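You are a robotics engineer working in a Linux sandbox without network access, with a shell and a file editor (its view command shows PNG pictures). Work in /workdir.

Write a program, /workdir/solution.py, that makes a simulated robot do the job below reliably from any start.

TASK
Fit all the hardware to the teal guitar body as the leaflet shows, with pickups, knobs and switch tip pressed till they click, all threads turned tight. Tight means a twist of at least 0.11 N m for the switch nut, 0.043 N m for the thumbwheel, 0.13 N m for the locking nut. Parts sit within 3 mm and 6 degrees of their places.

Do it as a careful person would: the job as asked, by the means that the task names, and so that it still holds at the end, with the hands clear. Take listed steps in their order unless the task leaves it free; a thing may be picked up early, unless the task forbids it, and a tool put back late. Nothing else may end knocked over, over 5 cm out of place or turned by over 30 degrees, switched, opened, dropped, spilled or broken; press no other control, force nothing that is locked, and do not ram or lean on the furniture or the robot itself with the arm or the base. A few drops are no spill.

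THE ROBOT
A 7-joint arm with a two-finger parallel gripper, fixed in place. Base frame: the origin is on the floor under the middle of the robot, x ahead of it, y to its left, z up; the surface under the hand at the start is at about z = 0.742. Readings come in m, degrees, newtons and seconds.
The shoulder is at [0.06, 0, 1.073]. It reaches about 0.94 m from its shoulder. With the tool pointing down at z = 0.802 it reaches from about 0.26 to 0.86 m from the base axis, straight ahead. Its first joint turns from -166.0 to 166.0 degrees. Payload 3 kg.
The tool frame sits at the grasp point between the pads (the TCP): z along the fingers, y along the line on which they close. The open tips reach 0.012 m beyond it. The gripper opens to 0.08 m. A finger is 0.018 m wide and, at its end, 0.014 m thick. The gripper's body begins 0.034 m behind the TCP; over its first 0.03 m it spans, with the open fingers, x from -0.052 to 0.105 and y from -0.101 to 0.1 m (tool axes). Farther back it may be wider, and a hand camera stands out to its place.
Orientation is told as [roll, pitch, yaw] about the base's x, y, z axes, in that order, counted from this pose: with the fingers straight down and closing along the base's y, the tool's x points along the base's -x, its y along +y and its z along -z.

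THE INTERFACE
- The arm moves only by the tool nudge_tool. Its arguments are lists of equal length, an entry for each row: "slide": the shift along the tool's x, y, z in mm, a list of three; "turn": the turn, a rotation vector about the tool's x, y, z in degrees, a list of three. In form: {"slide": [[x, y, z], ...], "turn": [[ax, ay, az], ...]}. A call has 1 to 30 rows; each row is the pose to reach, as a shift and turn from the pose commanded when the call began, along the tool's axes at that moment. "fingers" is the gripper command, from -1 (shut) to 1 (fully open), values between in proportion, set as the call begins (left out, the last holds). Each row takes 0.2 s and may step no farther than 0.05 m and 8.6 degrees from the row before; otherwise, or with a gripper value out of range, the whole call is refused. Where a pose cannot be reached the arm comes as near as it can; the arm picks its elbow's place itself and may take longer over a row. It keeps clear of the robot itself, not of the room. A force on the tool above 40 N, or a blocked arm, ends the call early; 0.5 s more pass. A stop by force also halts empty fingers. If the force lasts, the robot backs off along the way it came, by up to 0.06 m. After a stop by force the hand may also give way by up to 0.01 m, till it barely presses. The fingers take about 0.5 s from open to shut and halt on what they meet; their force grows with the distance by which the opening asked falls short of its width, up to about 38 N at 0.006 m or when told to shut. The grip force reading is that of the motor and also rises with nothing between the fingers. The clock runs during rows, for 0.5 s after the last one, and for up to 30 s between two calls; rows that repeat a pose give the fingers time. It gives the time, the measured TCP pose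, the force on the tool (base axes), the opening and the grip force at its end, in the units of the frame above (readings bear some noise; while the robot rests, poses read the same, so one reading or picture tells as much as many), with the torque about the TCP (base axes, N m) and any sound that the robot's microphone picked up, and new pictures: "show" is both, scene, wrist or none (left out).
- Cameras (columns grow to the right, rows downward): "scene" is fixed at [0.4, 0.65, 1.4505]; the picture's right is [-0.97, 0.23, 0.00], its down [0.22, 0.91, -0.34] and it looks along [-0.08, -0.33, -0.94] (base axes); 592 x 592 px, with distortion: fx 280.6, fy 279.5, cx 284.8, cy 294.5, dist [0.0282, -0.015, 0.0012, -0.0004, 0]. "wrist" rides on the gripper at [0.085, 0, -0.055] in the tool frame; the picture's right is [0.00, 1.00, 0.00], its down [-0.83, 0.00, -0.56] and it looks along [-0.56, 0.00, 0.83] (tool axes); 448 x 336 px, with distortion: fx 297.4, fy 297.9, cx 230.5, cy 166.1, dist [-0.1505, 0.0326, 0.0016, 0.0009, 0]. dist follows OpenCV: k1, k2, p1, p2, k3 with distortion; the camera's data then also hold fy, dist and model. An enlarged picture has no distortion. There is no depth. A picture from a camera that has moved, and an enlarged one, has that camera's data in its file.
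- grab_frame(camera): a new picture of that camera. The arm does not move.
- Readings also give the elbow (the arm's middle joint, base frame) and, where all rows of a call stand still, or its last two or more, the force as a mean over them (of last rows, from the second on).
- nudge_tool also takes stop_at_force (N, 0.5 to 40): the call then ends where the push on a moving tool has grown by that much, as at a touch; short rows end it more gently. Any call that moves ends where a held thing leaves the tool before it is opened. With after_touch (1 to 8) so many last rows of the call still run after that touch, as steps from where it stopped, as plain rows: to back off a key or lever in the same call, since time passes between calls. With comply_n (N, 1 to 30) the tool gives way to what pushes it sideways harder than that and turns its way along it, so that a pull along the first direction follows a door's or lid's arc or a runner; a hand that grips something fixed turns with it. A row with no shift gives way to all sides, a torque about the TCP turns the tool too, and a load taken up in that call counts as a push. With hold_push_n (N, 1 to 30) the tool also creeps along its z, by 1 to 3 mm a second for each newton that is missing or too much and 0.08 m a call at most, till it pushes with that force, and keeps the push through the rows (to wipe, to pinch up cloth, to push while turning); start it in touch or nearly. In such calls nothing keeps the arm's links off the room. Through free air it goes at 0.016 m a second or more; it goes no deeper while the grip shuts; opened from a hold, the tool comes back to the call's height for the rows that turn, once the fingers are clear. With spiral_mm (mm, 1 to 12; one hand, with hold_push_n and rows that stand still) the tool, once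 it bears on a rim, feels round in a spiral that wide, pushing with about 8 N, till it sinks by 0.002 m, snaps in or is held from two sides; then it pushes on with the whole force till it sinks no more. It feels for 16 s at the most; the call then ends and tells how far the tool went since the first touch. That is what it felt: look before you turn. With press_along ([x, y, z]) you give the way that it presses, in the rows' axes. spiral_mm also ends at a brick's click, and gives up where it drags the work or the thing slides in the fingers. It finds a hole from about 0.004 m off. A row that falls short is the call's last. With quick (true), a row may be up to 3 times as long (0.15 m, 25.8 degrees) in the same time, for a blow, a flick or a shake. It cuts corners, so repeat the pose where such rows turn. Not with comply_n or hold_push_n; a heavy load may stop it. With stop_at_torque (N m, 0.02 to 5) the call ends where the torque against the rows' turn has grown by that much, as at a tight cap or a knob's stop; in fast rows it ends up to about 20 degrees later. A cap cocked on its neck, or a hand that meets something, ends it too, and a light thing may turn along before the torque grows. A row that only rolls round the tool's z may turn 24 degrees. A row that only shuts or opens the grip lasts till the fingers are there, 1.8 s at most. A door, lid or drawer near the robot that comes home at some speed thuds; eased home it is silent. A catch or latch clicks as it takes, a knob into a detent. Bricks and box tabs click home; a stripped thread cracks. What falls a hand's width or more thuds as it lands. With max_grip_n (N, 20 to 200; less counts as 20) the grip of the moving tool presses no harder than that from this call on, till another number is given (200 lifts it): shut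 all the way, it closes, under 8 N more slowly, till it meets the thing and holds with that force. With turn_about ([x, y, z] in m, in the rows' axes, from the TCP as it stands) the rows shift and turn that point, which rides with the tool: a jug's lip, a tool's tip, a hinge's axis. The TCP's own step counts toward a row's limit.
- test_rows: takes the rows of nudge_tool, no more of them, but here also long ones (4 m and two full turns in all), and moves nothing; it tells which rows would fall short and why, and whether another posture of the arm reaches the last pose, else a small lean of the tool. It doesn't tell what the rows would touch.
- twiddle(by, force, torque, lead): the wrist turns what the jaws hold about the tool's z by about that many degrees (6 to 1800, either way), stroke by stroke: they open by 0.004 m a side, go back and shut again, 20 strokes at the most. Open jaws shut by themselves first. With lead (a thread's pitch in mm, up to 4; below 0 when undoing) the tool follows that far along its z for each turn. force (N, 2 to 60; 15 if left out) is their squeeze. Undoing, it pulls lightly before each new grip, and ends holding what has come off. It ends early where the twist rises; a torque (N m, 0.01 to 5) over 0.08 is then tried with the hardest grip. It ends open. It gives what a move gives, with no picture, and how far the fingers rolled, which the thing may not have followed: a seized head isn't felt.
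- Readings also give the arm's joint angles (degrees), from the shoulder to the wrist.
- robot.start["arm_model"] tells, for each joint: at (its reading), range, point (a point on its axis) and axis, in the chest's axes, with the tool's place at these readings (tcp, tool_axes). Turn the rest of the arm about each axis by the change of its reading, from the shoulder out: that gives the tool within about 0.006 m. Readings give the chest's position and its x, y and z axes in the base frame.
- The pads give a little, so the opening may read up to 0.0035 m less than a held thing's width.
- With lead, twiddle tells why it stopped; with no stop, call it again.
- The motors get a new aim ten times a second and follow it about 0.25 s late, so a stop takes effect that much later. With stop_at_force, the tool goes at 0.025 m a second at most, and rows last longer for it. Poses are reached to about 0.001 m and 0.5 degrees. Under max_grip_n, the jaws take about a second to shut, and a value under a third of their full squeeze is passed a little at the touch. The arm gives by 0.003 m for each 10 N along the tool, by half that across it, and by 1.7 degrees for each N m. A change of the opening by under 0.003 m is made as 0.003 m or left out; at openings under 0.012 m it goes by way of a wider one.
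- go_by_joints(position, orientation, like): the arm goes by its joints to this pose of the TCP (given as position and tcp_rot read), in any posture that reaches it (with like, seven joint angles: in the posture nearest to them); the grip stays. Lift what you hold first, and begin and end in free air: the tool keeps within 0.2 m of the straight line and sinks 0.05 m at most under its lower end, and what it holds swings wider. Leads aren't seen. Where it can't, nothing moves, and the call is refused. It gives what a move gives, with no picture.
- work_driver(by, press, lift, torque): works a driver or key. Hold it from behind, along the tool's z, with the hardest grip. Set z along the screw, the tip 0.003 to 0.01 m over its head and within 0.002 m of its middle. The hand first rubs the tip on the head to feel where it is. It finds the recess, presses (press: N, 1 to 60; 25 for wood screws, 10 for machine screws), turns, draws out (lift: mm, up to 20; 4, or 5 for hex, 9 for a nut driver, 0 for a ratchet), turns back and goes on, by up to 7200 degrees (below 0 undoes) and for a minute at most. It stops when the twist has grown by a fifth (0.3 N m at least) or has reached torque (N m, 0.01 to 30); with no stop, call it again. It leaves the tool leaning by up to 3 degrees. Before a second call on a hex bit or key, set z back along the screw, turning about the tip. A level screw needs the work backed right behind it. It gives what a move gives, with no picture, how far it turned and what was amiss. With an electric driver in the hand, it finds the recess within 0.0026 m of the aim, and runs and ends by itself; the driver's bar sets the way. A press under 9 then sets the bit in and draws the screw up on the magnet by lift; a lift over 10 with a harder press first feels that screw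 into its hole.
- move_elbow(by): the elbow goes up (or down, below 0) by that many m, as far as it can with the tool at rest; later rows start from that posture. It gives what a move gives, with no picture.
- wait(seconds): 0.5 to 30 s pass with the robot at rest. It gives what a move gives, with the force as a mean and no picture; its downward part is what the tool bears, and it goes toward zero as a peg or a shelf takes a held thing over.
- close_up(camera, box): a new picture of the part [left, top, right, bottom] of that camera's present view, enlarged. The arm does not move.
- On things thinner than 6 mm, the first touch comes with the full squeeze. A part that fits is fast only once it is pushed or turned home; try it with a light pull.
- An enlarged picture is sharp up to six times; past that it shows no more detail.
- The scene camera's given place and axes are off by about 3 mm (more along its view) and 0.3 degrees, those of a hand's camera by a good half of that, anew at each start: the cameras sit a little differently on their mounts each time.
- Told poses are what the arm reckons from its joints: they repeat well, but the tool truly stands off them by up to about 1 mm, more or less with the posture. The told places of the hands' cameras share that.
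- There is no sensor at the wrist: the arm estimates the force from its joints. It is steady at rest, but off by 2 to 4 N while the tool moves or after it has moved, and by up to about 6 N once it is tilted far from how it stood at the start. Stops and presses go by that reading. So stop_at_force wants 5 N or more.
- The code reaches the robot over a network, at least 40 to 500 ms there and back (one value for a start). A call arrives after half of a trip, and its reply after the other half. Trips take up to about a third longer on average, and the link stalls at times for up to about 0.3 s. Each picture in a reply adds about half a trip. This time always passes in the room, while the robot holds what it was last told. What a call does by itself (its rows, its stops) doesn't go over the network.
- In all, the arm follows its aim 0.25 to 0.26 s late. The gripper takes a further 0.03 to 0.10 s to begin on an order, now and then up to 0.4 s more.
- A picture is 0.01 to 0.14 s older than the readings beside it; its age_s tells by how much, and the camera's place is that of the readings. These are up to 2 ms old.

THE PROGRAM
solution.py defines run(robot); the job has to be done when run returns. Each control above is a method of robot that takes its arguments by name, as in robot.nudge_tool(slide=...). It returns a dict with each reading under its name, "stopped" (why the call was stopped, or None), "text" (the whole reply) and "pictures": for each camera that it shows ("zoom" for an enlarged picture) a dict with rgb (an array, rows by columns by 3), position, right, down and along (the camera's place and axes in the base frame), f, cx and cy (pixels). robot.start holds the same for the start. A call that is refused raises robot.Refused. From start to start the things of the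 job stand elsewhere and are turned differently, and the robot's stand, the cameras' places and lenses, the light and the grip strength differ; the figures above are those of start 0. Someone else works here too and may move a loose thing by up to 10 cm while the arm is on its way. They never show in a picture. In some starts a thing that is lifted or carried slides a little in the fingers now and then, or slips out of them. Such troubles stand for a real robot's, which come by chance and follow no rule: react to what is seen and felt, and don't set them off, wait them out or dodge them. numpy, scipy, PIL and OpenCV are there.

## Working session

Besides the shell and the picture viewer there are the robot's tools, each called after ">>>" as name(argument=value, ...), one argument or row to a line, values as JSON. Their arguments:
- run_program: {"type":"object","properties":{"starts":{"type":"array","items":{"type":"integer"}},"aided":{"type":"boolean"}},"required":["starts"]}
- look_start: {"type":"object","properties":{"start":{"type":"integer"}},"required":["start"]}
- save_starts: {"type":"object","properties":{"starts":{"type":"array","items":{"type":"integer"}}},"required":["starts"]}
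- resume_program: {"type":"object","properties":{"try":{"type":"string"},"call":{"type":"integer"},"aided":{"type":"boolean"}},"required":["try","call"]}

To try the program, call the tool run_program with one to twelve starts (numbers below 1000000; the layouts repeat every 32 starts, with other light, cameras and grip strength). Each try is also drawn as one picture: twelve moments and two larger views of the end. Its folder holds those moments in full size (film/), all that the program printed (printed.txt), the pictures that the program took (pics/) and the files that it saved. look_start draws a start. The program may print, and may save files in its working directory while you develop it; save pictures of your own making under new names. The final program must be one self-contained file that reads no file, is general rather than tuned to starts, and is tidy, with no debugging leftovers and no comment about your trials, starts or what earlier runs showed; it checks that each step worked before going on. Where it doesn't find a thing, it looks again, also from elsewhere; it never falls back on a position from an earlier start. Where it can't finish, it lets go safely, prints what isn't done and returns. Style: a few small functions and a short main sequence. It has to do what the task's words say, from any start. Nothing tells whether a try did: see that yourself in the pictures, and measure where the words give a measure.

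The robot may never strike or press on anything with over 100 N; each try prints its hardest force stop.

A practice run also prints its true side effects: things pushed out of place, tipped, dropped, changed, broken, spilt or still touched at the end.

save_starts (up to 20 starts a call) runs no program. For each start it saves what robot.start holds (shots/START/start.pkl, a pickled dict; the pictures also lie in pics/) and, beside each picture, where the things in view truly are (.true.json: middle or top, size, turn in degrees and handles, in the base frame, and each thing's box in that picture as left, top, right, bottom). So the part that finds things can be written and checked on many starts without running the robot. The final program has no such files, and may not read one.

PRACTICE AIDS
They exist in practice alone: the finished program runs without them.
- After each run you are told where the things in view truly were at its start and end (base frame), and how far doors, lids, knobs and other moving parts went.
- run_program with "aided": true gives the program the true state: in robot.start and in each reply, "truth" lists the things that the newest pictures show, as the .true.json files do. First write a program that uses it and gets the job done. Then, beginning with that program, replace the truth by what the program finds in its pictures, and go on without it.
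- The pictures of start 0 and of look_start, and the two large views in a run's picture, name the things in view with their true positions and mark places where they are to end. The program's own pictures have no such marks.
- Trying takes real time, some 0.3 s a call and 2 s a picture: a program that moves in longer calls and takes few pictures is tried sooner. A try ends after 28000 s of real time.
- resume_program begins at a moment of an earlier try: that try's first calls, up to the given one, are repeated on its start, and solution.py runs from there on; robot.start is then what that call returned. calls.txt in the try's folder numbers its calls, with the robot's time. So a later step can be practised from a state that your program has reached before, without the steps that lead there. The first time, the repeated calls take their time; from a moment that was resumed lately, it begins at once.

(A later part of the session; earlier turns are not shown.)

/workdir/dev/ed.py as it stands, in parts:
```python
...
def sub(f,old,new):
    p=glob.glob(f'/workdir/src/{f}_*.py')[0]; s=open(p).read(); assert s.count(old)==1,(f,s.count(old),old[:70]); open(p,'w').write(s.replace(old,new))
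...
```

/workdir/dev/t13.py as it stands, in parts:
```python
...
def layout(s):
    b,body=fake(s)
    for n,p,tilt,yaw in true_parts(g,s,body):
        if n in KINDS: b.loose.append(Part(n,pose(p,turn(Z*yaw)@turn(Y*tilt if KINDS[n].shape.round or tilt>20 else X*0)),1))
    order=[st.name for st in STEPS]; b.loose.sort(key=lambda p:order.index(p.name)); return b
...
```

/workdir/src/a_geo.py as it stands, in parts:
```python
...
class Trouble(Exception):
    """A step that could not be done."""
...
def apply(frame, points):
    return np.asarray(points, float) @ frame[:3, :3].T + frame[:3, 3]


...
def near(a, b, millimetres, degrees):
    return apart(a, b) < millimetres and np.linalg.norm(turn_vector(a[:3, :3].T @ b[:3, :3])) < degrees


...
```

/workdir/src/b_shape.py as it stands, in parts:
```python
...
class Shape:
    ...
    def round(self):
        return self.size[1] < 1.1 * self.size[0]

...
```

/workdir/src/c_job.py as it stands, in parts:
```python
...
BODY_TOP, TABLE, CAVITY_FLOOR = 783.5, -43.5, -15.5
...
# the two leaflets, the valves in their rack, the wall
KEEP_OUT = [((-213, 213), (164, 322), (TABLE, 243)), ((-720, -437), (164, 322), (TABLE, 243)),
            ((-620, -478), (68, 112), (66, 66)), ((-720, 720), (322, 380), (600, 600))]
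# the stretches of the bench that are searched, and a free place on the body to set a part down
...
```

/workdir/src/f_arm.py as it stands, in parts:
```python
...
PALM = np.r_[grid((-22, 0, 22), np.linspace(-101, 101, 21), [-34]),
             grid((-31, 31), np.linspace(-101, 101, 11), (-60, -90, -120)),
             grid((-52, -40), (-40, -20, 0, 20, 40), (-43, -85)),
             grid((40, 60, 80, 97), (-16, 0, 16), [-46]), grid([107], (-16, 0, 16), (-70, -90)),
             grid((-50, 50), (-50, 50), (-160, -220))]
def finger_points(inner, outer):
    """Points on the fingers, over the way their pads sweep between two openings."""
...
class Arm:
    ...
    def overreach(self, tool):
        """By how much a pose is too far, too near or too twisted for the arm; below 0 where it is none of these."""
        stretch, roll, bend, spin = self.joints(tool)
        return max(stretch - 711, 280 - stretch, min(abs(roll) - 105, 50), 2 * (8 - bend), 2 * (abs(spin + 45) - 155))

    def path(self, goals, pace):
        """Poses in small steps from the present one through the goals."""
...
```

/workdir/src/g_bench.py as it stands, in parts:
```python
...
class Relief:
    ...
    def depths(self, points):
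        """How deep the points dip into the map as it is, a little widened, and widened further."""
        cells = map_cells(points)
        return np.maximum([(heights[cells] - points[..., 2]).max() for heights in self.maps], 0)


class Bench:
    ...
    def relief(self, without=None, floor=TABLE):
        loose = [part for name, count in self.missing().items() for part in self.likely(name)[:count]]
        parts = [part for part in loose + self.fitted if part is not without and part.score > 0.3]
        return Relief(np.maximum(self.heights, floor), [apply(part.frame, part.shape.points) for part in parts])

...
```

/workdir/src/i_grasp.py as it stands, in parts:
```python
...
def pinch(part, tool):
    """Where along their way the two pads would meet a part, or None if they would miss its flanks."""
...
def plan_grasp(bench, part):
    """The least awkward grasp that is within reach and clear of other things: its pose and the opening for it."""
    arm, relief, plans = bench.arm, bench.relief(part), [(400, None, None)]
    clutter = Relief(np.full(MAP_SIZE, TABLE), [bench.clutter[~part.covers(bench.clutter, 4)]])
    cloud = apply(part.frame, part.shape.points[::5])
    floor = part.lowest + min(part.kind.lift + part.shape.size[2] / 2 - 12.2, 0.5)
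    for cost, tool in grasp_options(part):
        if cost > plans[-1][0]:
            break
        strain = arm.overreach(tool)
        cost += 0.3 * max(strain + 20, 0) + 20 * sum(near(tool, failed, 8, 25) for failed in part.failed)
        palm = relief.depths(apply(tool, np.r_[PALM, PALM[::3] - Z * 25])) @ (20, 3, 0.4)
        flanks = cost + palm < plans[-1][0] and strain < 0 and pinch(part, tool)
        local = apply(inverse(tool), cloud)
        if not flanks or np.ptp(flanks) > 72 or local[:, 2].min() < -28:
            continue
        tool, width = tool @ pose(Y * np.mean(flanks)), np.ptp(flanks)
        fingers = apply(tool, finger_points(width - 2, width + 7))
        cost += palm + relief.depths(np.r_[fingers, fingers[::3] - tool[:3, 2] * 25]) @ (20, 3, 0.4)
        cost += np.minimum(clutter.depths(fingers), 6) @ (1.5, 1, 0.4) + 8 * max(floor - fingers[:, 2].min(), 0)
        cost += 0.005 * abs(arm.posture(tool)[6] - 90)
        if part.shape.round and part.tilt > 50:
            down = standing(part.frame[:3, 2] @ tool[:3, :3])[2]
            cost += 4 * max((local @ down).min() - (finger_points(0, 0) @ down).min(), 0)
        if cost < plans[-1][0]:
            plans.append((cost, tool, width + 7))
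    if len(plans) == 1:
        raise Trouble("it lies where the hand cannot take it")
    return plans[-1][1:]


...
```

```bash
cd /workdir; ls; ls dev; cat dev/build.py; cat dev/harness.py 2>/dev/null | head -150
```

```text
dev
pics
runs
shots
solution.py
src
start0
v
alltruth.pkl
alltruth.py
base.py
bodies.pkl
build.py
data.py
dry.py
e1.py
e2.py
ed.py
g_arm.py
g_arm0.py
g_body.py
g_find.py
g_fit.py
g_geo.py
g_parts.py
g_shape.py
g_view.py
gather1.py
gather2.py
gather3.py
harness.py
lg.py
lib.py
m1.py
m2.py
m3.py
m4.py
m5.py
m6.py
m7.py
mk.sh
model_tool.py
mont.py
mounts.pkl
mv.py
old
om.py
rb.py
resume_lib.py
t1.py
t10.py
t11.py
t12.py
t13.py
t14.py
t15.py
t16.py
t17.py
t18.py
t19.py
t2.py
t20.py
t3.py
t4.py
t5.py
t6.py
t7.py
t8.py
t9.py
truth.py
x1.py
x2.py
x3.py
x4.py
x5.py
x_dog.py
x_lib.py
# build.py [plan]  plan: python dict start -> step indices (default: all); 'final' writes the bare program
import sys,glob
src=''.join(open(f).read() for f in sorted(glob.glob('/workdir/src/?_*.py')))
if sys.argv[1:2]!=['final']:
    plan={k:list(v) for k,v in (eval(sys.argv[1]) if len(sys.argv)>1 else {}).items()}
    src+=open('/workdir/dev/harness.py').read()+f'''
def SETUP(robot):
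    plan={plan}; m=re.search(r'start(\\d+)',os.getcwd()); H['start']=int(m[1]) if m else -1
    keep=plan.get(H['start'],plan.get('*',list(range(19))))
    log('steps',keep); ALL=list(STEPS); done=[ALL[k] for k in keep]; inner=assemble
    def some(b,s):
        if not any(s is d for d in done): return
        try: inner(b,s)
        except Trouble:
            if holding(b): set_down(b)
    globals()['assemble']=some
'''
    if len(sys.argv)>2: src+=open(sys.argv[2]).read()
open('/workdir/solution.py','w').write(src); compile(src,'s','exec'); print(len(src.splitlines()),'lines')


# ================================================================ practice harness
import pickle, time, os, signal, sys, traceback, re
np.set_printoptions(precision=1, suppress=True, linewidth=220)
LOG=open('log.txt','w'); H=dict(depth=0,t=0,n=0,truth=[],tag=[],shots=[],ov=0,bench=None,last={})
TN={'small pickup ring':'small ring','large pickup ring':'large ring','switch washer':'washer'}
def log(*a): print(f"{H['t']:6.0f} {H['n']:4d}",' '*H['depth'],*a,file=LOG,flush=True)
class Dog:
    def __init__(s,r,limit,calls):
        s.r,s.t0,s.limit,s.calls,s.start,s.Refused=r,time.time(),limit,calls,r.start,r.Refused; signal.alarm(limit+600)
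    def __getattr__(s,k):
        if H['n']>s.calls or time.time()-s.t0>s.limit: raise SystemExit('watchdog')
        def call(**kw):
            H['n']+=1
            try: r=getattr(s.r,k)(**kw)
            except s.Refused as e: log('REFUSED',k,e); raise
            H['t']=r.get('time_s',H['t']); H['last']=r
            if r.get('truth') is not None: H['truth']=r['truth']
            if r.get('heard'): log('heard',r['heard'])
            if k=='twiddle': log('twiddle',(r.get('stopped') or '')[:150],f"{r['position'][2]:.4f}")
            elif k=='go_by_joints': log('unwind',H.get('joints'),r['joint angles'])
            elif 'spiral_mm' in kw: log('spiral',r.get('stopped'),r['text'].split('chest axes')[-1][50:260].replace('\n',' | '),(inverse(H['bench'].arm.origin)@np.r_[np.array(r['position'])*1000,1])[:3],r['ft_force'])
            elif r.get('stopped'): log('stop',('touch' if 'changed by' in r['stopped'] else r['stopped'][:70]),'at',(inverse(H['bench'].arm.origin)@np.r_[np.array(r['position'])*1000,1])[:3])
            elif k=='nudge_tool' and 'short' in r['text']: log('short',r['joint angles'],(inverse(H['bench'].arm.origin)@np.r_[np.array(r['position'])*1000,1])[:3])
            H['joints']=r.get('joint angles',H.get('joints'))
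            if kw.get('fingers')==-1: H['shut']=r['grip_width']*1000
            return r
        return call
def true_near(name,frame):
    T=H['truth']; T=T['things'] if isinstance(T,dict) else T; o=H['bench'].arm.origin; out=[]
    for t in T:
        if 'centre' not in t: continue
        d=frame[:3,3]-apply(inverse(o),np.array(t['centre'])*1000)
        if np.linalg.norm(d)<30: out.append((np.linalg.norm(d),f"[{TN.get(t['name'],t['name'])} err {d} tilt {t.get('tilt')} yaw {wrapped(t.get('yaw',0)-heading(o[:3,0])):.0f}]"))
    return min(out)[1] if out else '[no truth]'
def P(f): return f'{f[:3,3]} tilt {angle(f[:3,2],Z):.0f} yaw {heading(f[:3,0]):.0f}'
def G(f): return f'{f[:3,3]} axis {turn_vector(turn(swing(-Z,f[:3,2])))}'
def show(name,sh,T,vs):
    for v in vs:
        I=v.rgb[...,::-1].copy()
        for p in v.project(apply(T,visible(sh,T,v)[::2,0]))[0]: cv2.circle(I,(int(p[0]*8+.5),int(p[1]*8+.5)),7,(0,0,255),-1,cv2.LINE_AA,3)
        H['ov']+=1; cv2.imwrite(f"o{H['ov']:03d}_{name.replace(' ','')}.jpg",I[::-1,::-1],[1,80])
_vinit=View.__init__
def vinit(s,picture,frame,screens=()):
    _vinit(s,picture,frame,screens); H['views']=H.get('views',[])[-7:]+[s]
    H['shots'].append(dict(jpg=cv2.imencode('.jpg',s.rgb[...,::-1],[1,95])[1],f=s.f,c=s.centre,frame=frame,clear=cv2.imencode('.png',s.clear)[1],tag=list(H['tag']),n=H['n'],truth=H['truth']))
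View.__init__=vinit
def wrap(name,before=None,after=None):
    fn=globals()[name]
    def w(*a,**k):
        tag=before(*a,**k) if before else None
        if tag is not None: log(name,tag); H['depth']+=1
        H['tag'].append((name,H['n'],str(tag)))
        try: r=fn(*a,**k)
        except Trouble as e: log(name,'TROUBLE',e); raise
        finally:
            H['tag'].pop()
            if tag is not None: H['depth']-=1
        if after:
            m=after(r,*a,**k)
            if m is not None: log(name,'->',m)
        return r
    globals()[name]=w
def a_views(r,*a,**k): H['close']=r; H['supports']=[]
def a_refine(r,*a,**k): H['support']=r[0]; H.setdefault('supports',[]).append(round(r[0],2))
def b_inspect(b,p): H.setdefault('looks',[]).append(dict(n=H['n'],name=p.name,guess=p.frame,score=p.score,cast=b.cast))
def a_inspect(r,b,p):
    H['looks'][-1].update(end=H['n'],frame=p.frame,ok=r,after=p.score,truth=true_near(p.name,p.frame))
    show(('in_' if r else 'no_')+p.name,p.shape,p.frame,H['close']); return f"{p.name} {r} score {p.score:.2f} {H['supports'][:1]+H['supports'][-5:]} {P(p.frame)} {true_near(p.name,p.frame)}"
def a_seat(r,b,s):
    if s in H.setdefault('seen',[]): return None
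    H['seen'].append(s); show('seat',s.shape,r,H['close']); return f"{s.spot} off {r[:3,3]-s.spot} yaw {heading(r[:3,0]):.1f} {H['supports']}"
def b_load(b): H['was']=b.load.frame; H['supports']=[]
def a_load(r,b):
    p=b.load; show('hand_'+p.name,p.shape,p.frame,H['views'][-1:]); return f"{G(p.frame)} was {H['was'][:3,3]} w {b.arm.width:.1f} {H['supports']} {true_near(p.name,b.arm.tool@p.frame)}"
def a_survey(r,b,c):
    return f"cpu {time.process_time():.0f} clutter {len(b.clutter)} "+'; '.join(f'{p.name} {p.score:.2f} {p.frame[:3,3].round().astype(int)} {p.tilt:.0f}' for p in b.loose if np.abs(p.frame[:2,3]-c).max()<160)
def a_plan(r,b,p):
    tool,op=r; return f"lean {angle(tool[:3,2],-Z):.0f} yaw {b.arm.posture(tool)[6]:.0f} open {op:.0f} {G(inverse(tool)@p.frame)} depths {b.relief(p).depths(apply(tool,np.r_[PALM,finger_points(op-9,op)]))} reach {b.arm.overreach(tool):.0f}"
def a_travel(r,b,goal,**k):
    if not r: return f"MISSED {goal[:3,3]} at {b.arm.tool[:3,3]} joints {H['last'].get('joint angles')}"
def b_find(b): H['bench']=b; return ''
def where(b):
    p=b.load; return f"w {b.arm.width:.1f} part at {P(b.arm.tool@p.frame)}" if p else f"w {b.arm.width:.1f} empty"
wrap('refine',None,a_refine); wrap('close_views',None,a_views); wrap('inspect',b_inspect,a_inspect); wrap('measure_seat',None,a_seat); wrap('measure_load',b_load,a_load)
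wrap('survey',lambda b,c:np.round(c),a_survey); wrap('plan_grasp',None,a_plan); wrap('travel',None,a_travel)
wrap('find_body',b_find,lambda r,b:f"{P(b.arm.origin)} support {H['support']:.2f} cast {(b.cast*100).round()} shoulder {b.arm.shoulder}")
wrap('calibrate',None,lambda r,b:f"{(b.arm.mount@inverse(LENS))[:3,3]} {H['supports']}")
wrap('assemble',lambda b,s:f'==== {s.name} {s.seats[0].spot}',lambda r,b,s:f'cpu {time.process_time():.0f} real {time.time()-H["t0"]:.0f}')
wrap('pick',None,lambda r,b,p:f"{r} shut {H.pop('shut',-1):.1f} {where(b)}"); wrap('set_down',lambda b:''); wrap('topple',lambda b,p:'')
wrap('lower',None,lambda r,b,s,pl:f'{r} {where(b)} place {pl[:3,3]}'); wrap('press',None,lambda r,a,c:f"{r} tool {a.tool[:3,3]} {where(H['bench'])}")
wrap('screw',lambda a,s,p,h:f'from {h:.1f}',lambda r,*a:r); wrap('finish',None,lambda r,*a:r); wrap('push',lambda b,p,c:'')
_run=run
def run(robot):
    H['t0']=time.time(); m=re.search(r'start(\d+)',os.getcwd()); log(os.getcwd(),os.cpu_count())
    SETUP(robot)
    try: _run(Dog(robot,LIMIT,3500))
    except BaseException: log(traceback.format_exc()); print(traceback.format_exc()[-600:])
    finally:
        pickle.dump(dict(shots=H['shots'],looks=H.get('looks'),origin=H['bench'].arm.origin,start=robot.start),open('shots.pkl','wb')); print('real',round(time.time()-H['t0']),'cpu',round(time.process_time()),'robot',round(H['t']),'calls',H['n'])
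LIMIT=4500
def SETUP(robot): pass
```

```bash
cd /workdir; cat dev/ed.py dev/lg.py dev/data.py dev/t13.py dev/truth.py dev/rb.py; cat dev/dry.py | head -120
```

```text
import glob
def sub(f,old,new):
    p=glob.glob(f'/workdir/src/{f}_*.py')[0]; s=open(p).read(); assert s.count(old)==1,(f,s.count(old),old[:70]); open(p,'w').write(s.replace(old,new))
def between(f,a,b,new):
    p=glob.glob(f'/workdir/src/{f}_*.py')[0]; s=open(p).read(); i=s.index(a); j=s.index(b,i+1) if b else len(s); open(p,'w').write(s[:i]+new+s[j:])
# lg.py RUN START [regex to begin at] [lines] : compact view of a log
import sys,re
L=open(f'/workdir/runs/{sys.argv[1]}_start{sys.argv[2]}/log.txt').read().splitlines()
pat=sys.argv[3] if len(sys.argv)>3 else '===='; n=int(sys.argv[4]) if len(sys.argv)>4 else 40
k=[i for i,l in enumerate(L) if re.search(pat,l)][0]; out=[]
for l in L[k:]:
    if re.search(r'survey ->|assemble ->|twiddle|finish -> True|screw from',l): continue
    l=re.sub(r'^ *\d+ +(\d+) +',r'\1 ',l); l=re.sub(r'stop nudge_tool stopped in row \d+: the force on the tool changed by as much as was aske F \[[^]]*\]','touch',l)
    l=re.sub(r'\[(0\.\d+,? ?)+\]','',l) if 'inspect' in l or 'measure_load' in l else l
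    l=re.sub(r'-0\.(?=[ \]])','0',l); l=re.sub(r'\.(?=[ \]])','',l); l=re.sub(r' +',' ',l).replace('[ ','[').replace(' ]',']').replace(' ->','').replace('measure_','').replace('plan_grasp','plan').replace(' part at','')
    l=re.sub(r' yaw -?\d+','',l) if not re.search('ring|pickup|bridge|tail|plan',l) else l
    out.append(l[:190])
print('\n'.join(out[:n]))
import pickle,sys,cv2,glob,numpy as np
sys.path.insert(0,'/workdir/dev')
from truth import truth
from mont import mont
np.set_printoptions(precision=2,suppress=True,linewidth=200)
def load(upto='z'):
    g={}
    for f in sorted(glob.glob('/workdir/src/?_*.py')):
        if f.split('/')[-1][0]<=upto: exec(compile(open(f).read(),f,'exec'),g)
    return g
def old_survey(g,s,run='015'):
    D=pickle.load(open(f'/workdir/runs/{run}_start{s}/data.pkl','rb')); body=D['body']; body[2,3]=784; back=g['inverse'](body); grid=g['grid']
    def un(p):
        tool=back@p['tool']; scr=[g['apply'](tool,grid((-10,10),np.array([39,70])*sd,(13,-37))) for sd in (-1,1)]
        scr+=[np.r_[grid(np.linspace(x0,x1,9),[164,322],[-44]),grid(np.linspace(x0,x1,9),[322],[243]),grid(np.linspace(x0,x1,9),[243],[100])] for x0,x1 in ((-213,213),(-720,-437))]
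        return g['View'](dict(rgb=cv2.imdecode(p['png'],1),f=p['f'],cx=p['c'][0],cy=p['c'][1]),back@p['frame'],scr)
    return body,[[[un(p) for p in gr] for gr in G] for c,G in D['patches']]
NAMES={'small pickup ring':'small ring','large pickup ring':'large ring','switch washer':'washer'}
def true_parts(g,s,body):
    return [(NAMES.get(t['name'],t['name']),g['apply'](g['inverse'](body),np.array(t['centre'])*1000),t['tilt'],t['yaw']-g['heading'](body[:3,0])) for t in truth(s)]
def shots(g,run,s):
    D=pickle.load(open(f'/workdir/runs/{run}_start{s}/shots.pkl','rb')); out=[]
    for p in D['shots']:
        v=g['View'](dict(rgb=cv2.imdecode(p['jpg'],1)[...,::-1].copy(),f=p['f'],cx=p['c'][0],cy=p['c'][1]),p['frame']); v.clear=cv2.imdecode(p['clear'],0); v.tag=p['tag']; v.n=p['n']; v.truth=p['truth']; out.append(v)
    return D['origin'],out
def surveys(V):
    S={}
    for v in V:
        t=[t for t in v.tag if t[0]=='survey']
        if t: S.setdefault(t[0][1:],[]).append(v)
    return [(k[0],np.array(k[1].strip('[]').split(),float),[vs[i:i+4] for i in range(0,len(vs),4)]) for k,vs in S.items()]
def ortho(g,views,centre,half,z,res=.5):
    ax=np.arange(-half,half,res); G=np.stack(np.meshgrid(centre[0]+ax,centre[1]-ax),-1); G=np.dstack([G,np.full(G.shape[:2],z)]); I=np.zeros(G.shape,np.uint8)
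    for v in views:
        px=v.project(G)[0]; m=g['lookup'](v.clear,px)>0; I[m]=g['lookup'](v.rgb,px)[m][:,::-1]
    return I
# planner on the true layouts
import time,types
from data import *
g=load(); globals().update(g)
B=pickle.load(open('/workdir/dev/bodies.pkl','rb'))
def fake(s):
    st=pickle.load(open(f'/workdir/shots/{s}/start.pkl','rb')); b=Bench(types.SimpleNamespace(start=st)); body=B[s].copy(); body[2,3]=784; b.arm.rebase(body); return b,body
def layout(s):
    b,body=fake(s)
    for n,p,tilt,yaw in true_parts(g,s,body):
        if n in KINDS: b.loose.append(Part(n,pose(p,turn(Z*yaw)@turn(Y*tilt if KINDS[n].shape.round or tilt>20 else X*0)),1))
    order=[st.name for st in STEPS]; b.loose.sort(key=lambda p:order.index(p.name)); return b
if __name__=='__main__':
  for s in map(int,sys.argv[1:]):
    b=layout(s); out=[]
    for part in list(b.loose):
        t=time.time()
        try: tool,op=plan_grasp(b,part)
        except Trouble: out.append(f'{part.name} FAIL'); continue
        t=time.time()-t; G=inverse(tool)@part.frame; hand=apply(tool,np.r_[PALM,finger_points(op-9,op)]); d=b.relief(part).depths(hand)
        h=Part(part.name,in_fingers(part,tool),1); b.loose.remove(part)
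        mis=np.linalg.norm(turn_vector(h.frame[:3,:3].T@G[:3,:3]))
        if d[1]>0.5 or t>3 or mis>13 or angle(tool[:3,2],-Z)>35 or (not held_plainly(h) and 'ring' in part.name): out.append(f'{part.name}({part.tilt:.0f}) L{angle(tool[:3,2],-Z):.0f} H{angle(G[:3,2],-Z):.0f} m{mis:.0f} x{G[0,3]:.0f} w{op:.0f} d{d.round()[:2]} {t:.0f}s')
    if out: print(s,*out,sep='; ')
import json,glob,pickle,numpy as np
def truth(s,merged=True):
    if merged: return pickle.load(open('/workdir/dev/alltruth.pkl','rb'))[s%32]
    out=[]
    for f in glob.glob(f'/workdir/shots/{s%32}/pics/*.true.json'):
        for t in json.load(open(f))['things']:
            if not any(t['name']==o['name'] and np.allclose(t['centre'],o['centre'],atol=.002) for o in out): out.append(t)
    return out
# rb.py experiment.py : solution.py = src + harness + resume lib + experiment
import sys,glob
src=''.join(open(f).read() for f in sorted(glob.glob('/workdir/src/?_*.py')))+open('/workdir/dev/harness.py').read()+open('/workdir/dev/resume_lib.py').read()+open(sys.argv[1]).read()
open('/workdir/solution.py','w').write(src); compile(src,'s','exec')
# kinematic stand-in: exercises the motion code with perception replaced by the truth
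from t13 import *
import os
os.makedirs('/tmp/dry',exist_ok=True); os.chdir('/tmp/dry')
s=int(sys.argv[1]); L=layout(s); st=pickle.load(open(f'/workdir/shots/{s}/start.pkl','rb')); body=L.arm.origin
class Fake:
    Refused=ValueError
    def __init__(f): f.start=st; f.T=body@L.arm.tool; f.w=80; f.j=st['joint angles'][6]; f.t=0; f.jr=[0,0]
    def reply(f,**k):
        return dict(dict(position=f.T[:3,3]/1000,tcp_rot=Rotation.from_matrix(f.T[:3,:3]@DOWN).as_euler('xyz',degrees=True),grip_width=f.w/1000,stopped=None,text='',time_s=f.t,ft_force=[0,0,0],**{'joint angles':[0]*6+[f.j]}),**k)
    def nudge_tool(f,slide,turn,fingers=None,stop_at_force=None,**kw):
        assert 1<=len(slide)<=30,len(slide); T0=f.T; prev=np.eye(4); extra={}
        for a,b in zip(slide,turn):
            T=pose(a,g['turn'](b)); d=inverse(prev)@T; tv=turn_vector(d[:3,:3]); prev=T
            assert np.linalg.norm(d[:3,3])<=50,d[:3,3]; assert np.linalg.norm(tv)<=(24 if np.linalg.norm(tv[:2])<.05 else 8.6),tv
            N=T0@T; f.j+=tv[2]+wrapped(heading(N[:3,3]-(60,0,0))-heading(f.T[:3,3]-(60,0,0))); f.T=N; f.t+=.2; f.jr=[min(f.jr[0],f.j),max(f.jr[1],f.j)]
        f.t+=.5
        if fingers is not None: f.w=(fingers+1)*40
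        if fingers==-1 and f.part: f.w=np.ptp(apply(in_fingers(f.part,inverse(body)@f.T),f.part.shape.points)[:,1])-1
        if stop_at_force in (20,30): extra['heard']='snap'
        return f.reply(**extra)
    def twiddle(f,**k): f.t+=20; return f.reply(stopped='torque asked')
    def close_up(f,camera,box):
        C=f.T@LENS; return dict(pictures=dict(zoom=dict(rgb=np.zeros((336,448,3),np.uint8),f=900,cx=224,cy=168,right=C[:3,0],down=C[:3,1],along=C[:3,2])))
F=Fake(); F.part=None
def fb(b): b.arm.rebase(body); b.loose=L.loose; [b.seats.__setitem__(x,pose(x.spot)) for q in STEPS for x in q.seats]; b.loose+=[Part(n,pose((250+40*k,-120,-36)),1) for k,n in enumerate((b.missing()-collections.Counter(p.name for p in b.loose)).elements())]
def insp(b,p): g['close_views'](b,p.shape,p.frame,12); F.part=p; return True
def ml(b): b.arm.shoot_hand(b.load.shape.box(b.load.frame,6))
g.update(find_body=fb,inspect=insp,measure_load=ml,survey=lambda b,c:g['photograph'](b,[np.array([[*c,-30.]])],385,24,4))
exec(open('/workdir/dev/harness.py').read(),g); g['H'].update(supports=[],support=0,close=[]); g['run'](F); print(F.jr)
```

```bash
cd /workdir; ls shots/5 shots/5/pics; python3 - <<'E'
import cv2,numpy as np
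ims=[cv2.imread(f'/workdir/shots/{s}/pics/000_scene.png') for s in (5,30,8,15)]
ims=[cv2.resize(i[60:470,60:592],None,fx=1.5,fy=1.5,interpolation=cv2.INTER_CUBIC) for i in ims]
cv2.imwrite('/workdir/v/a.png',np.vstack([np.hstack(ims[:2]),np.hstack(ims[2:])]))
E
```

```text
shots/5:
pics
start.pkl

shots/5/pics:
000_scene.json
000_scene.png
000_scene.true.json
000_wrist.json
000_wrist.png
000_wrist.true.json
```

View /workdir/v/a.png

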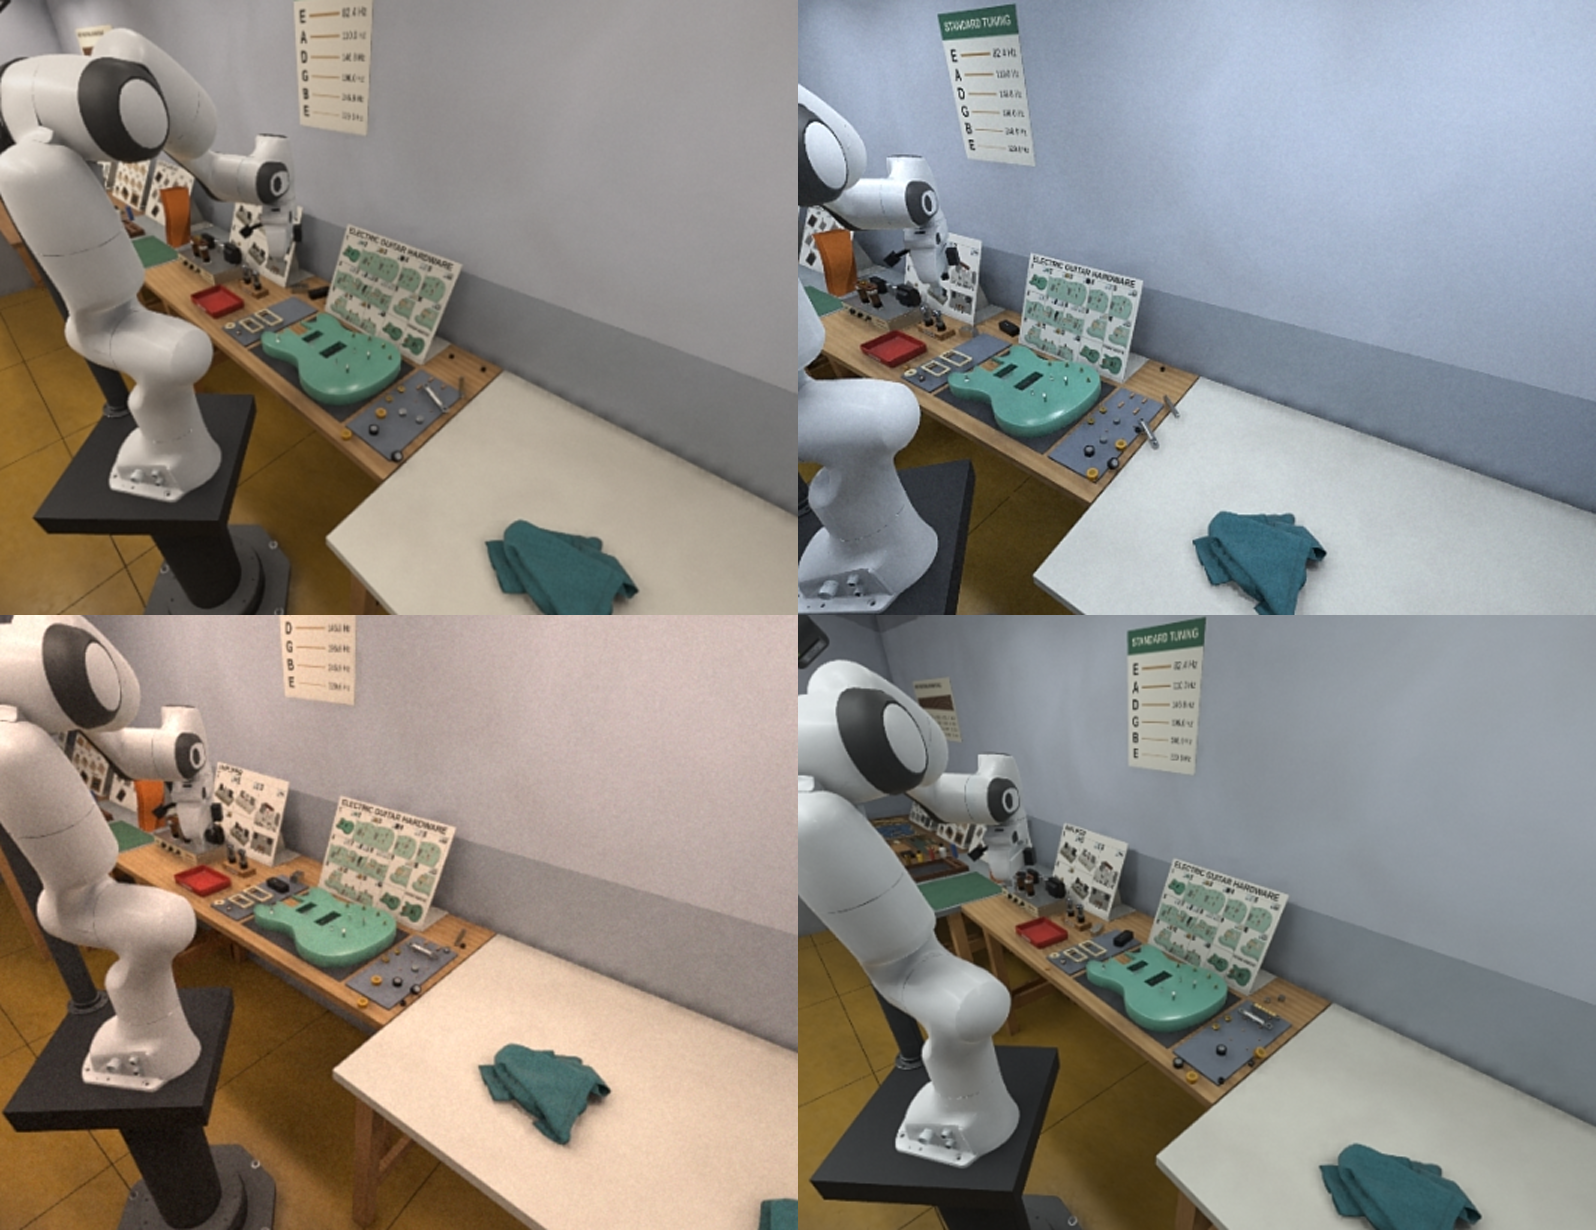

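```bash
cd /workdir/dev; cat > /tmp/p1.py <<'E'
import sys; sys.path.insert(0,'/workdir/dev')
from ed import *
sub('c','''KEEP_OUT = [((-213, 213), (164, 322), (TABLE, 243)), ((-720, -437), (164, 322), (TABLE, 243)),
            ((-620, -478), (68, 112), (66, 66)), ((-720, 720), (322, 380), (600, 600))]''',
'''KEEP_OUT = [((-213, 211), (163, 280), (TABLE, 243)), ((-720, -437), (163, 280), (TABLE, 243)),
            ((-620, -478), (68, 112), (66, 66)), ((-720, 720), (328, 380), (600, 600))]''')
sub('i','''        strain = arm.overreach(tool)
        cost += 0.3 * max(strain + 20, 0) + 20 * sum(near(tool, failed, 8, 25) for failed in part.failed)
        palm = relief.depths(apply(tool, np.r_[PALM, PALM[::3] - Z * 25])) @ (20, 3, 0.4)
        flanks = cost + palm < plans[-1][0] and strain < 0 and pinch(part, tool)
''','''        palm = relief.depths(apply(tool, np.r_[PALM, PALM[::3] - Z * 25])) @ (20, 3, 0.4)
        if cost + palm > plans[-1][0]:
            continue
        strain = arm.overreach(tool)
        cost += 0.3 * max(strain + 20, 0) + 20 * sum(near(tool, failed, 8, 25) for failed in part.failed)
        flanks = cost + palm < plans[-1][0] and strain < 0 and pinch(part, tool)
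''')
sub('i','''    if len(plans) == 1:
        raise Trouble("it lies where the hand cannot take it")
    return plans[-1][1:]''','''    return plans[-1]''')
E
python3 /tmp/p1.py
cat > t21.py <<'E'
from t13 import *
for s in map(int,sys.argv[1:]):
    b=layout(s); out=[]
    for part in list(b.loose):
        t=time.time(); c,tool,op=plan_grasp(b,part); t=time.time()-t
        if c>75:
            d=b.relief(part).depths(apply(tool,np.r_[PALM,finger_points(op-9,op)])).round() if tool is not None else ''
            out.append(f'{part.name}({part.tilt:.0f}){part.frame[:3,3].round().astype(int)} c{c:.0f} {d} {t:.0f}s')
        b.loose.remove(part)
    if out: print(s,*out,sep='; ',flush=True)
E
(python3 t21.py $(seq 0 15) > /tmp/a.txt &  python3 t21.py $(seq 16 31) > /tmp/b.txt; wait); cat /tmp/a.txt /tmp/b.txt
```

```text
1; neck pickup(0)[-274  245  -26] c88 [0. 0. 0.] 1s; switch tip(180)[-392   78  -36] c117 [0. 0. 0.] 1s
3; locking nut(0)[262 268 -37] c400  4s
5; spacer(0)[247 268 -39] c400  3s; switch tip(90)[-250  205  -39] c122 [ 2.  2. 23.] 2s
6; switch tip(90)[-396  123  -31] c114 [0. 0. 4.] 2s
7; switch tip(90)[-277  188  -39] c194 [ 2.  2. 19.] 4s
10; switch tip(90)[-395  115  -31] c93 [0. 0. 2.] 1s
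12; spacer(180)[379 -66 -39] c118 [0. 0. 0.] 3s; tailpiece(0)[298 237 -37] c178 [3. 3. 3.] 2s
14; bridge pickup(0)[-329  227  -31] c89 [0. 0. 0.] 1s
17; neck pickup(0)[-356  266  -31] c149 [1. 1. 1.] 3s
18; locking nut(0)[304 280 -37] c93 [1. 1. 1.] 4s; neck pickup(0)[-271  237  -31] c85 [  0.   0. 551.] 1s
19; bridge pickup(0)[-309  241  -31] c94 [0. 0. 0.] 1s
21; bridge pickup(0)[-285  226  -31] c400  2s; switch tip(90)[-398   30  -39] c92 [0. 0. 0.] 2s
22; neck pickup(0)[-281  243  -31] c193 [ 3.  8. 24.] 3s; switch tip(90)[-265  116  -31] c76 [0. 0. 0.] 1s
23; spacer(0)[251 264 -39] c400  3s
25; bridge(0)[304 217 -38] c142 [ 1.  5. 20.] 1s
27; spacer(0)[247 258 -39] c392 [  2.  21. 591.] 3s
28; switch tip(90)[-113 -177  -39] c89 [ 0.  0. 20.] 1s
29; bridge pickup(0)[-295  247  -31] c87 [0. 0. 0.] 1s
30; spacer(0)[272 295 -39] c400  3s
```

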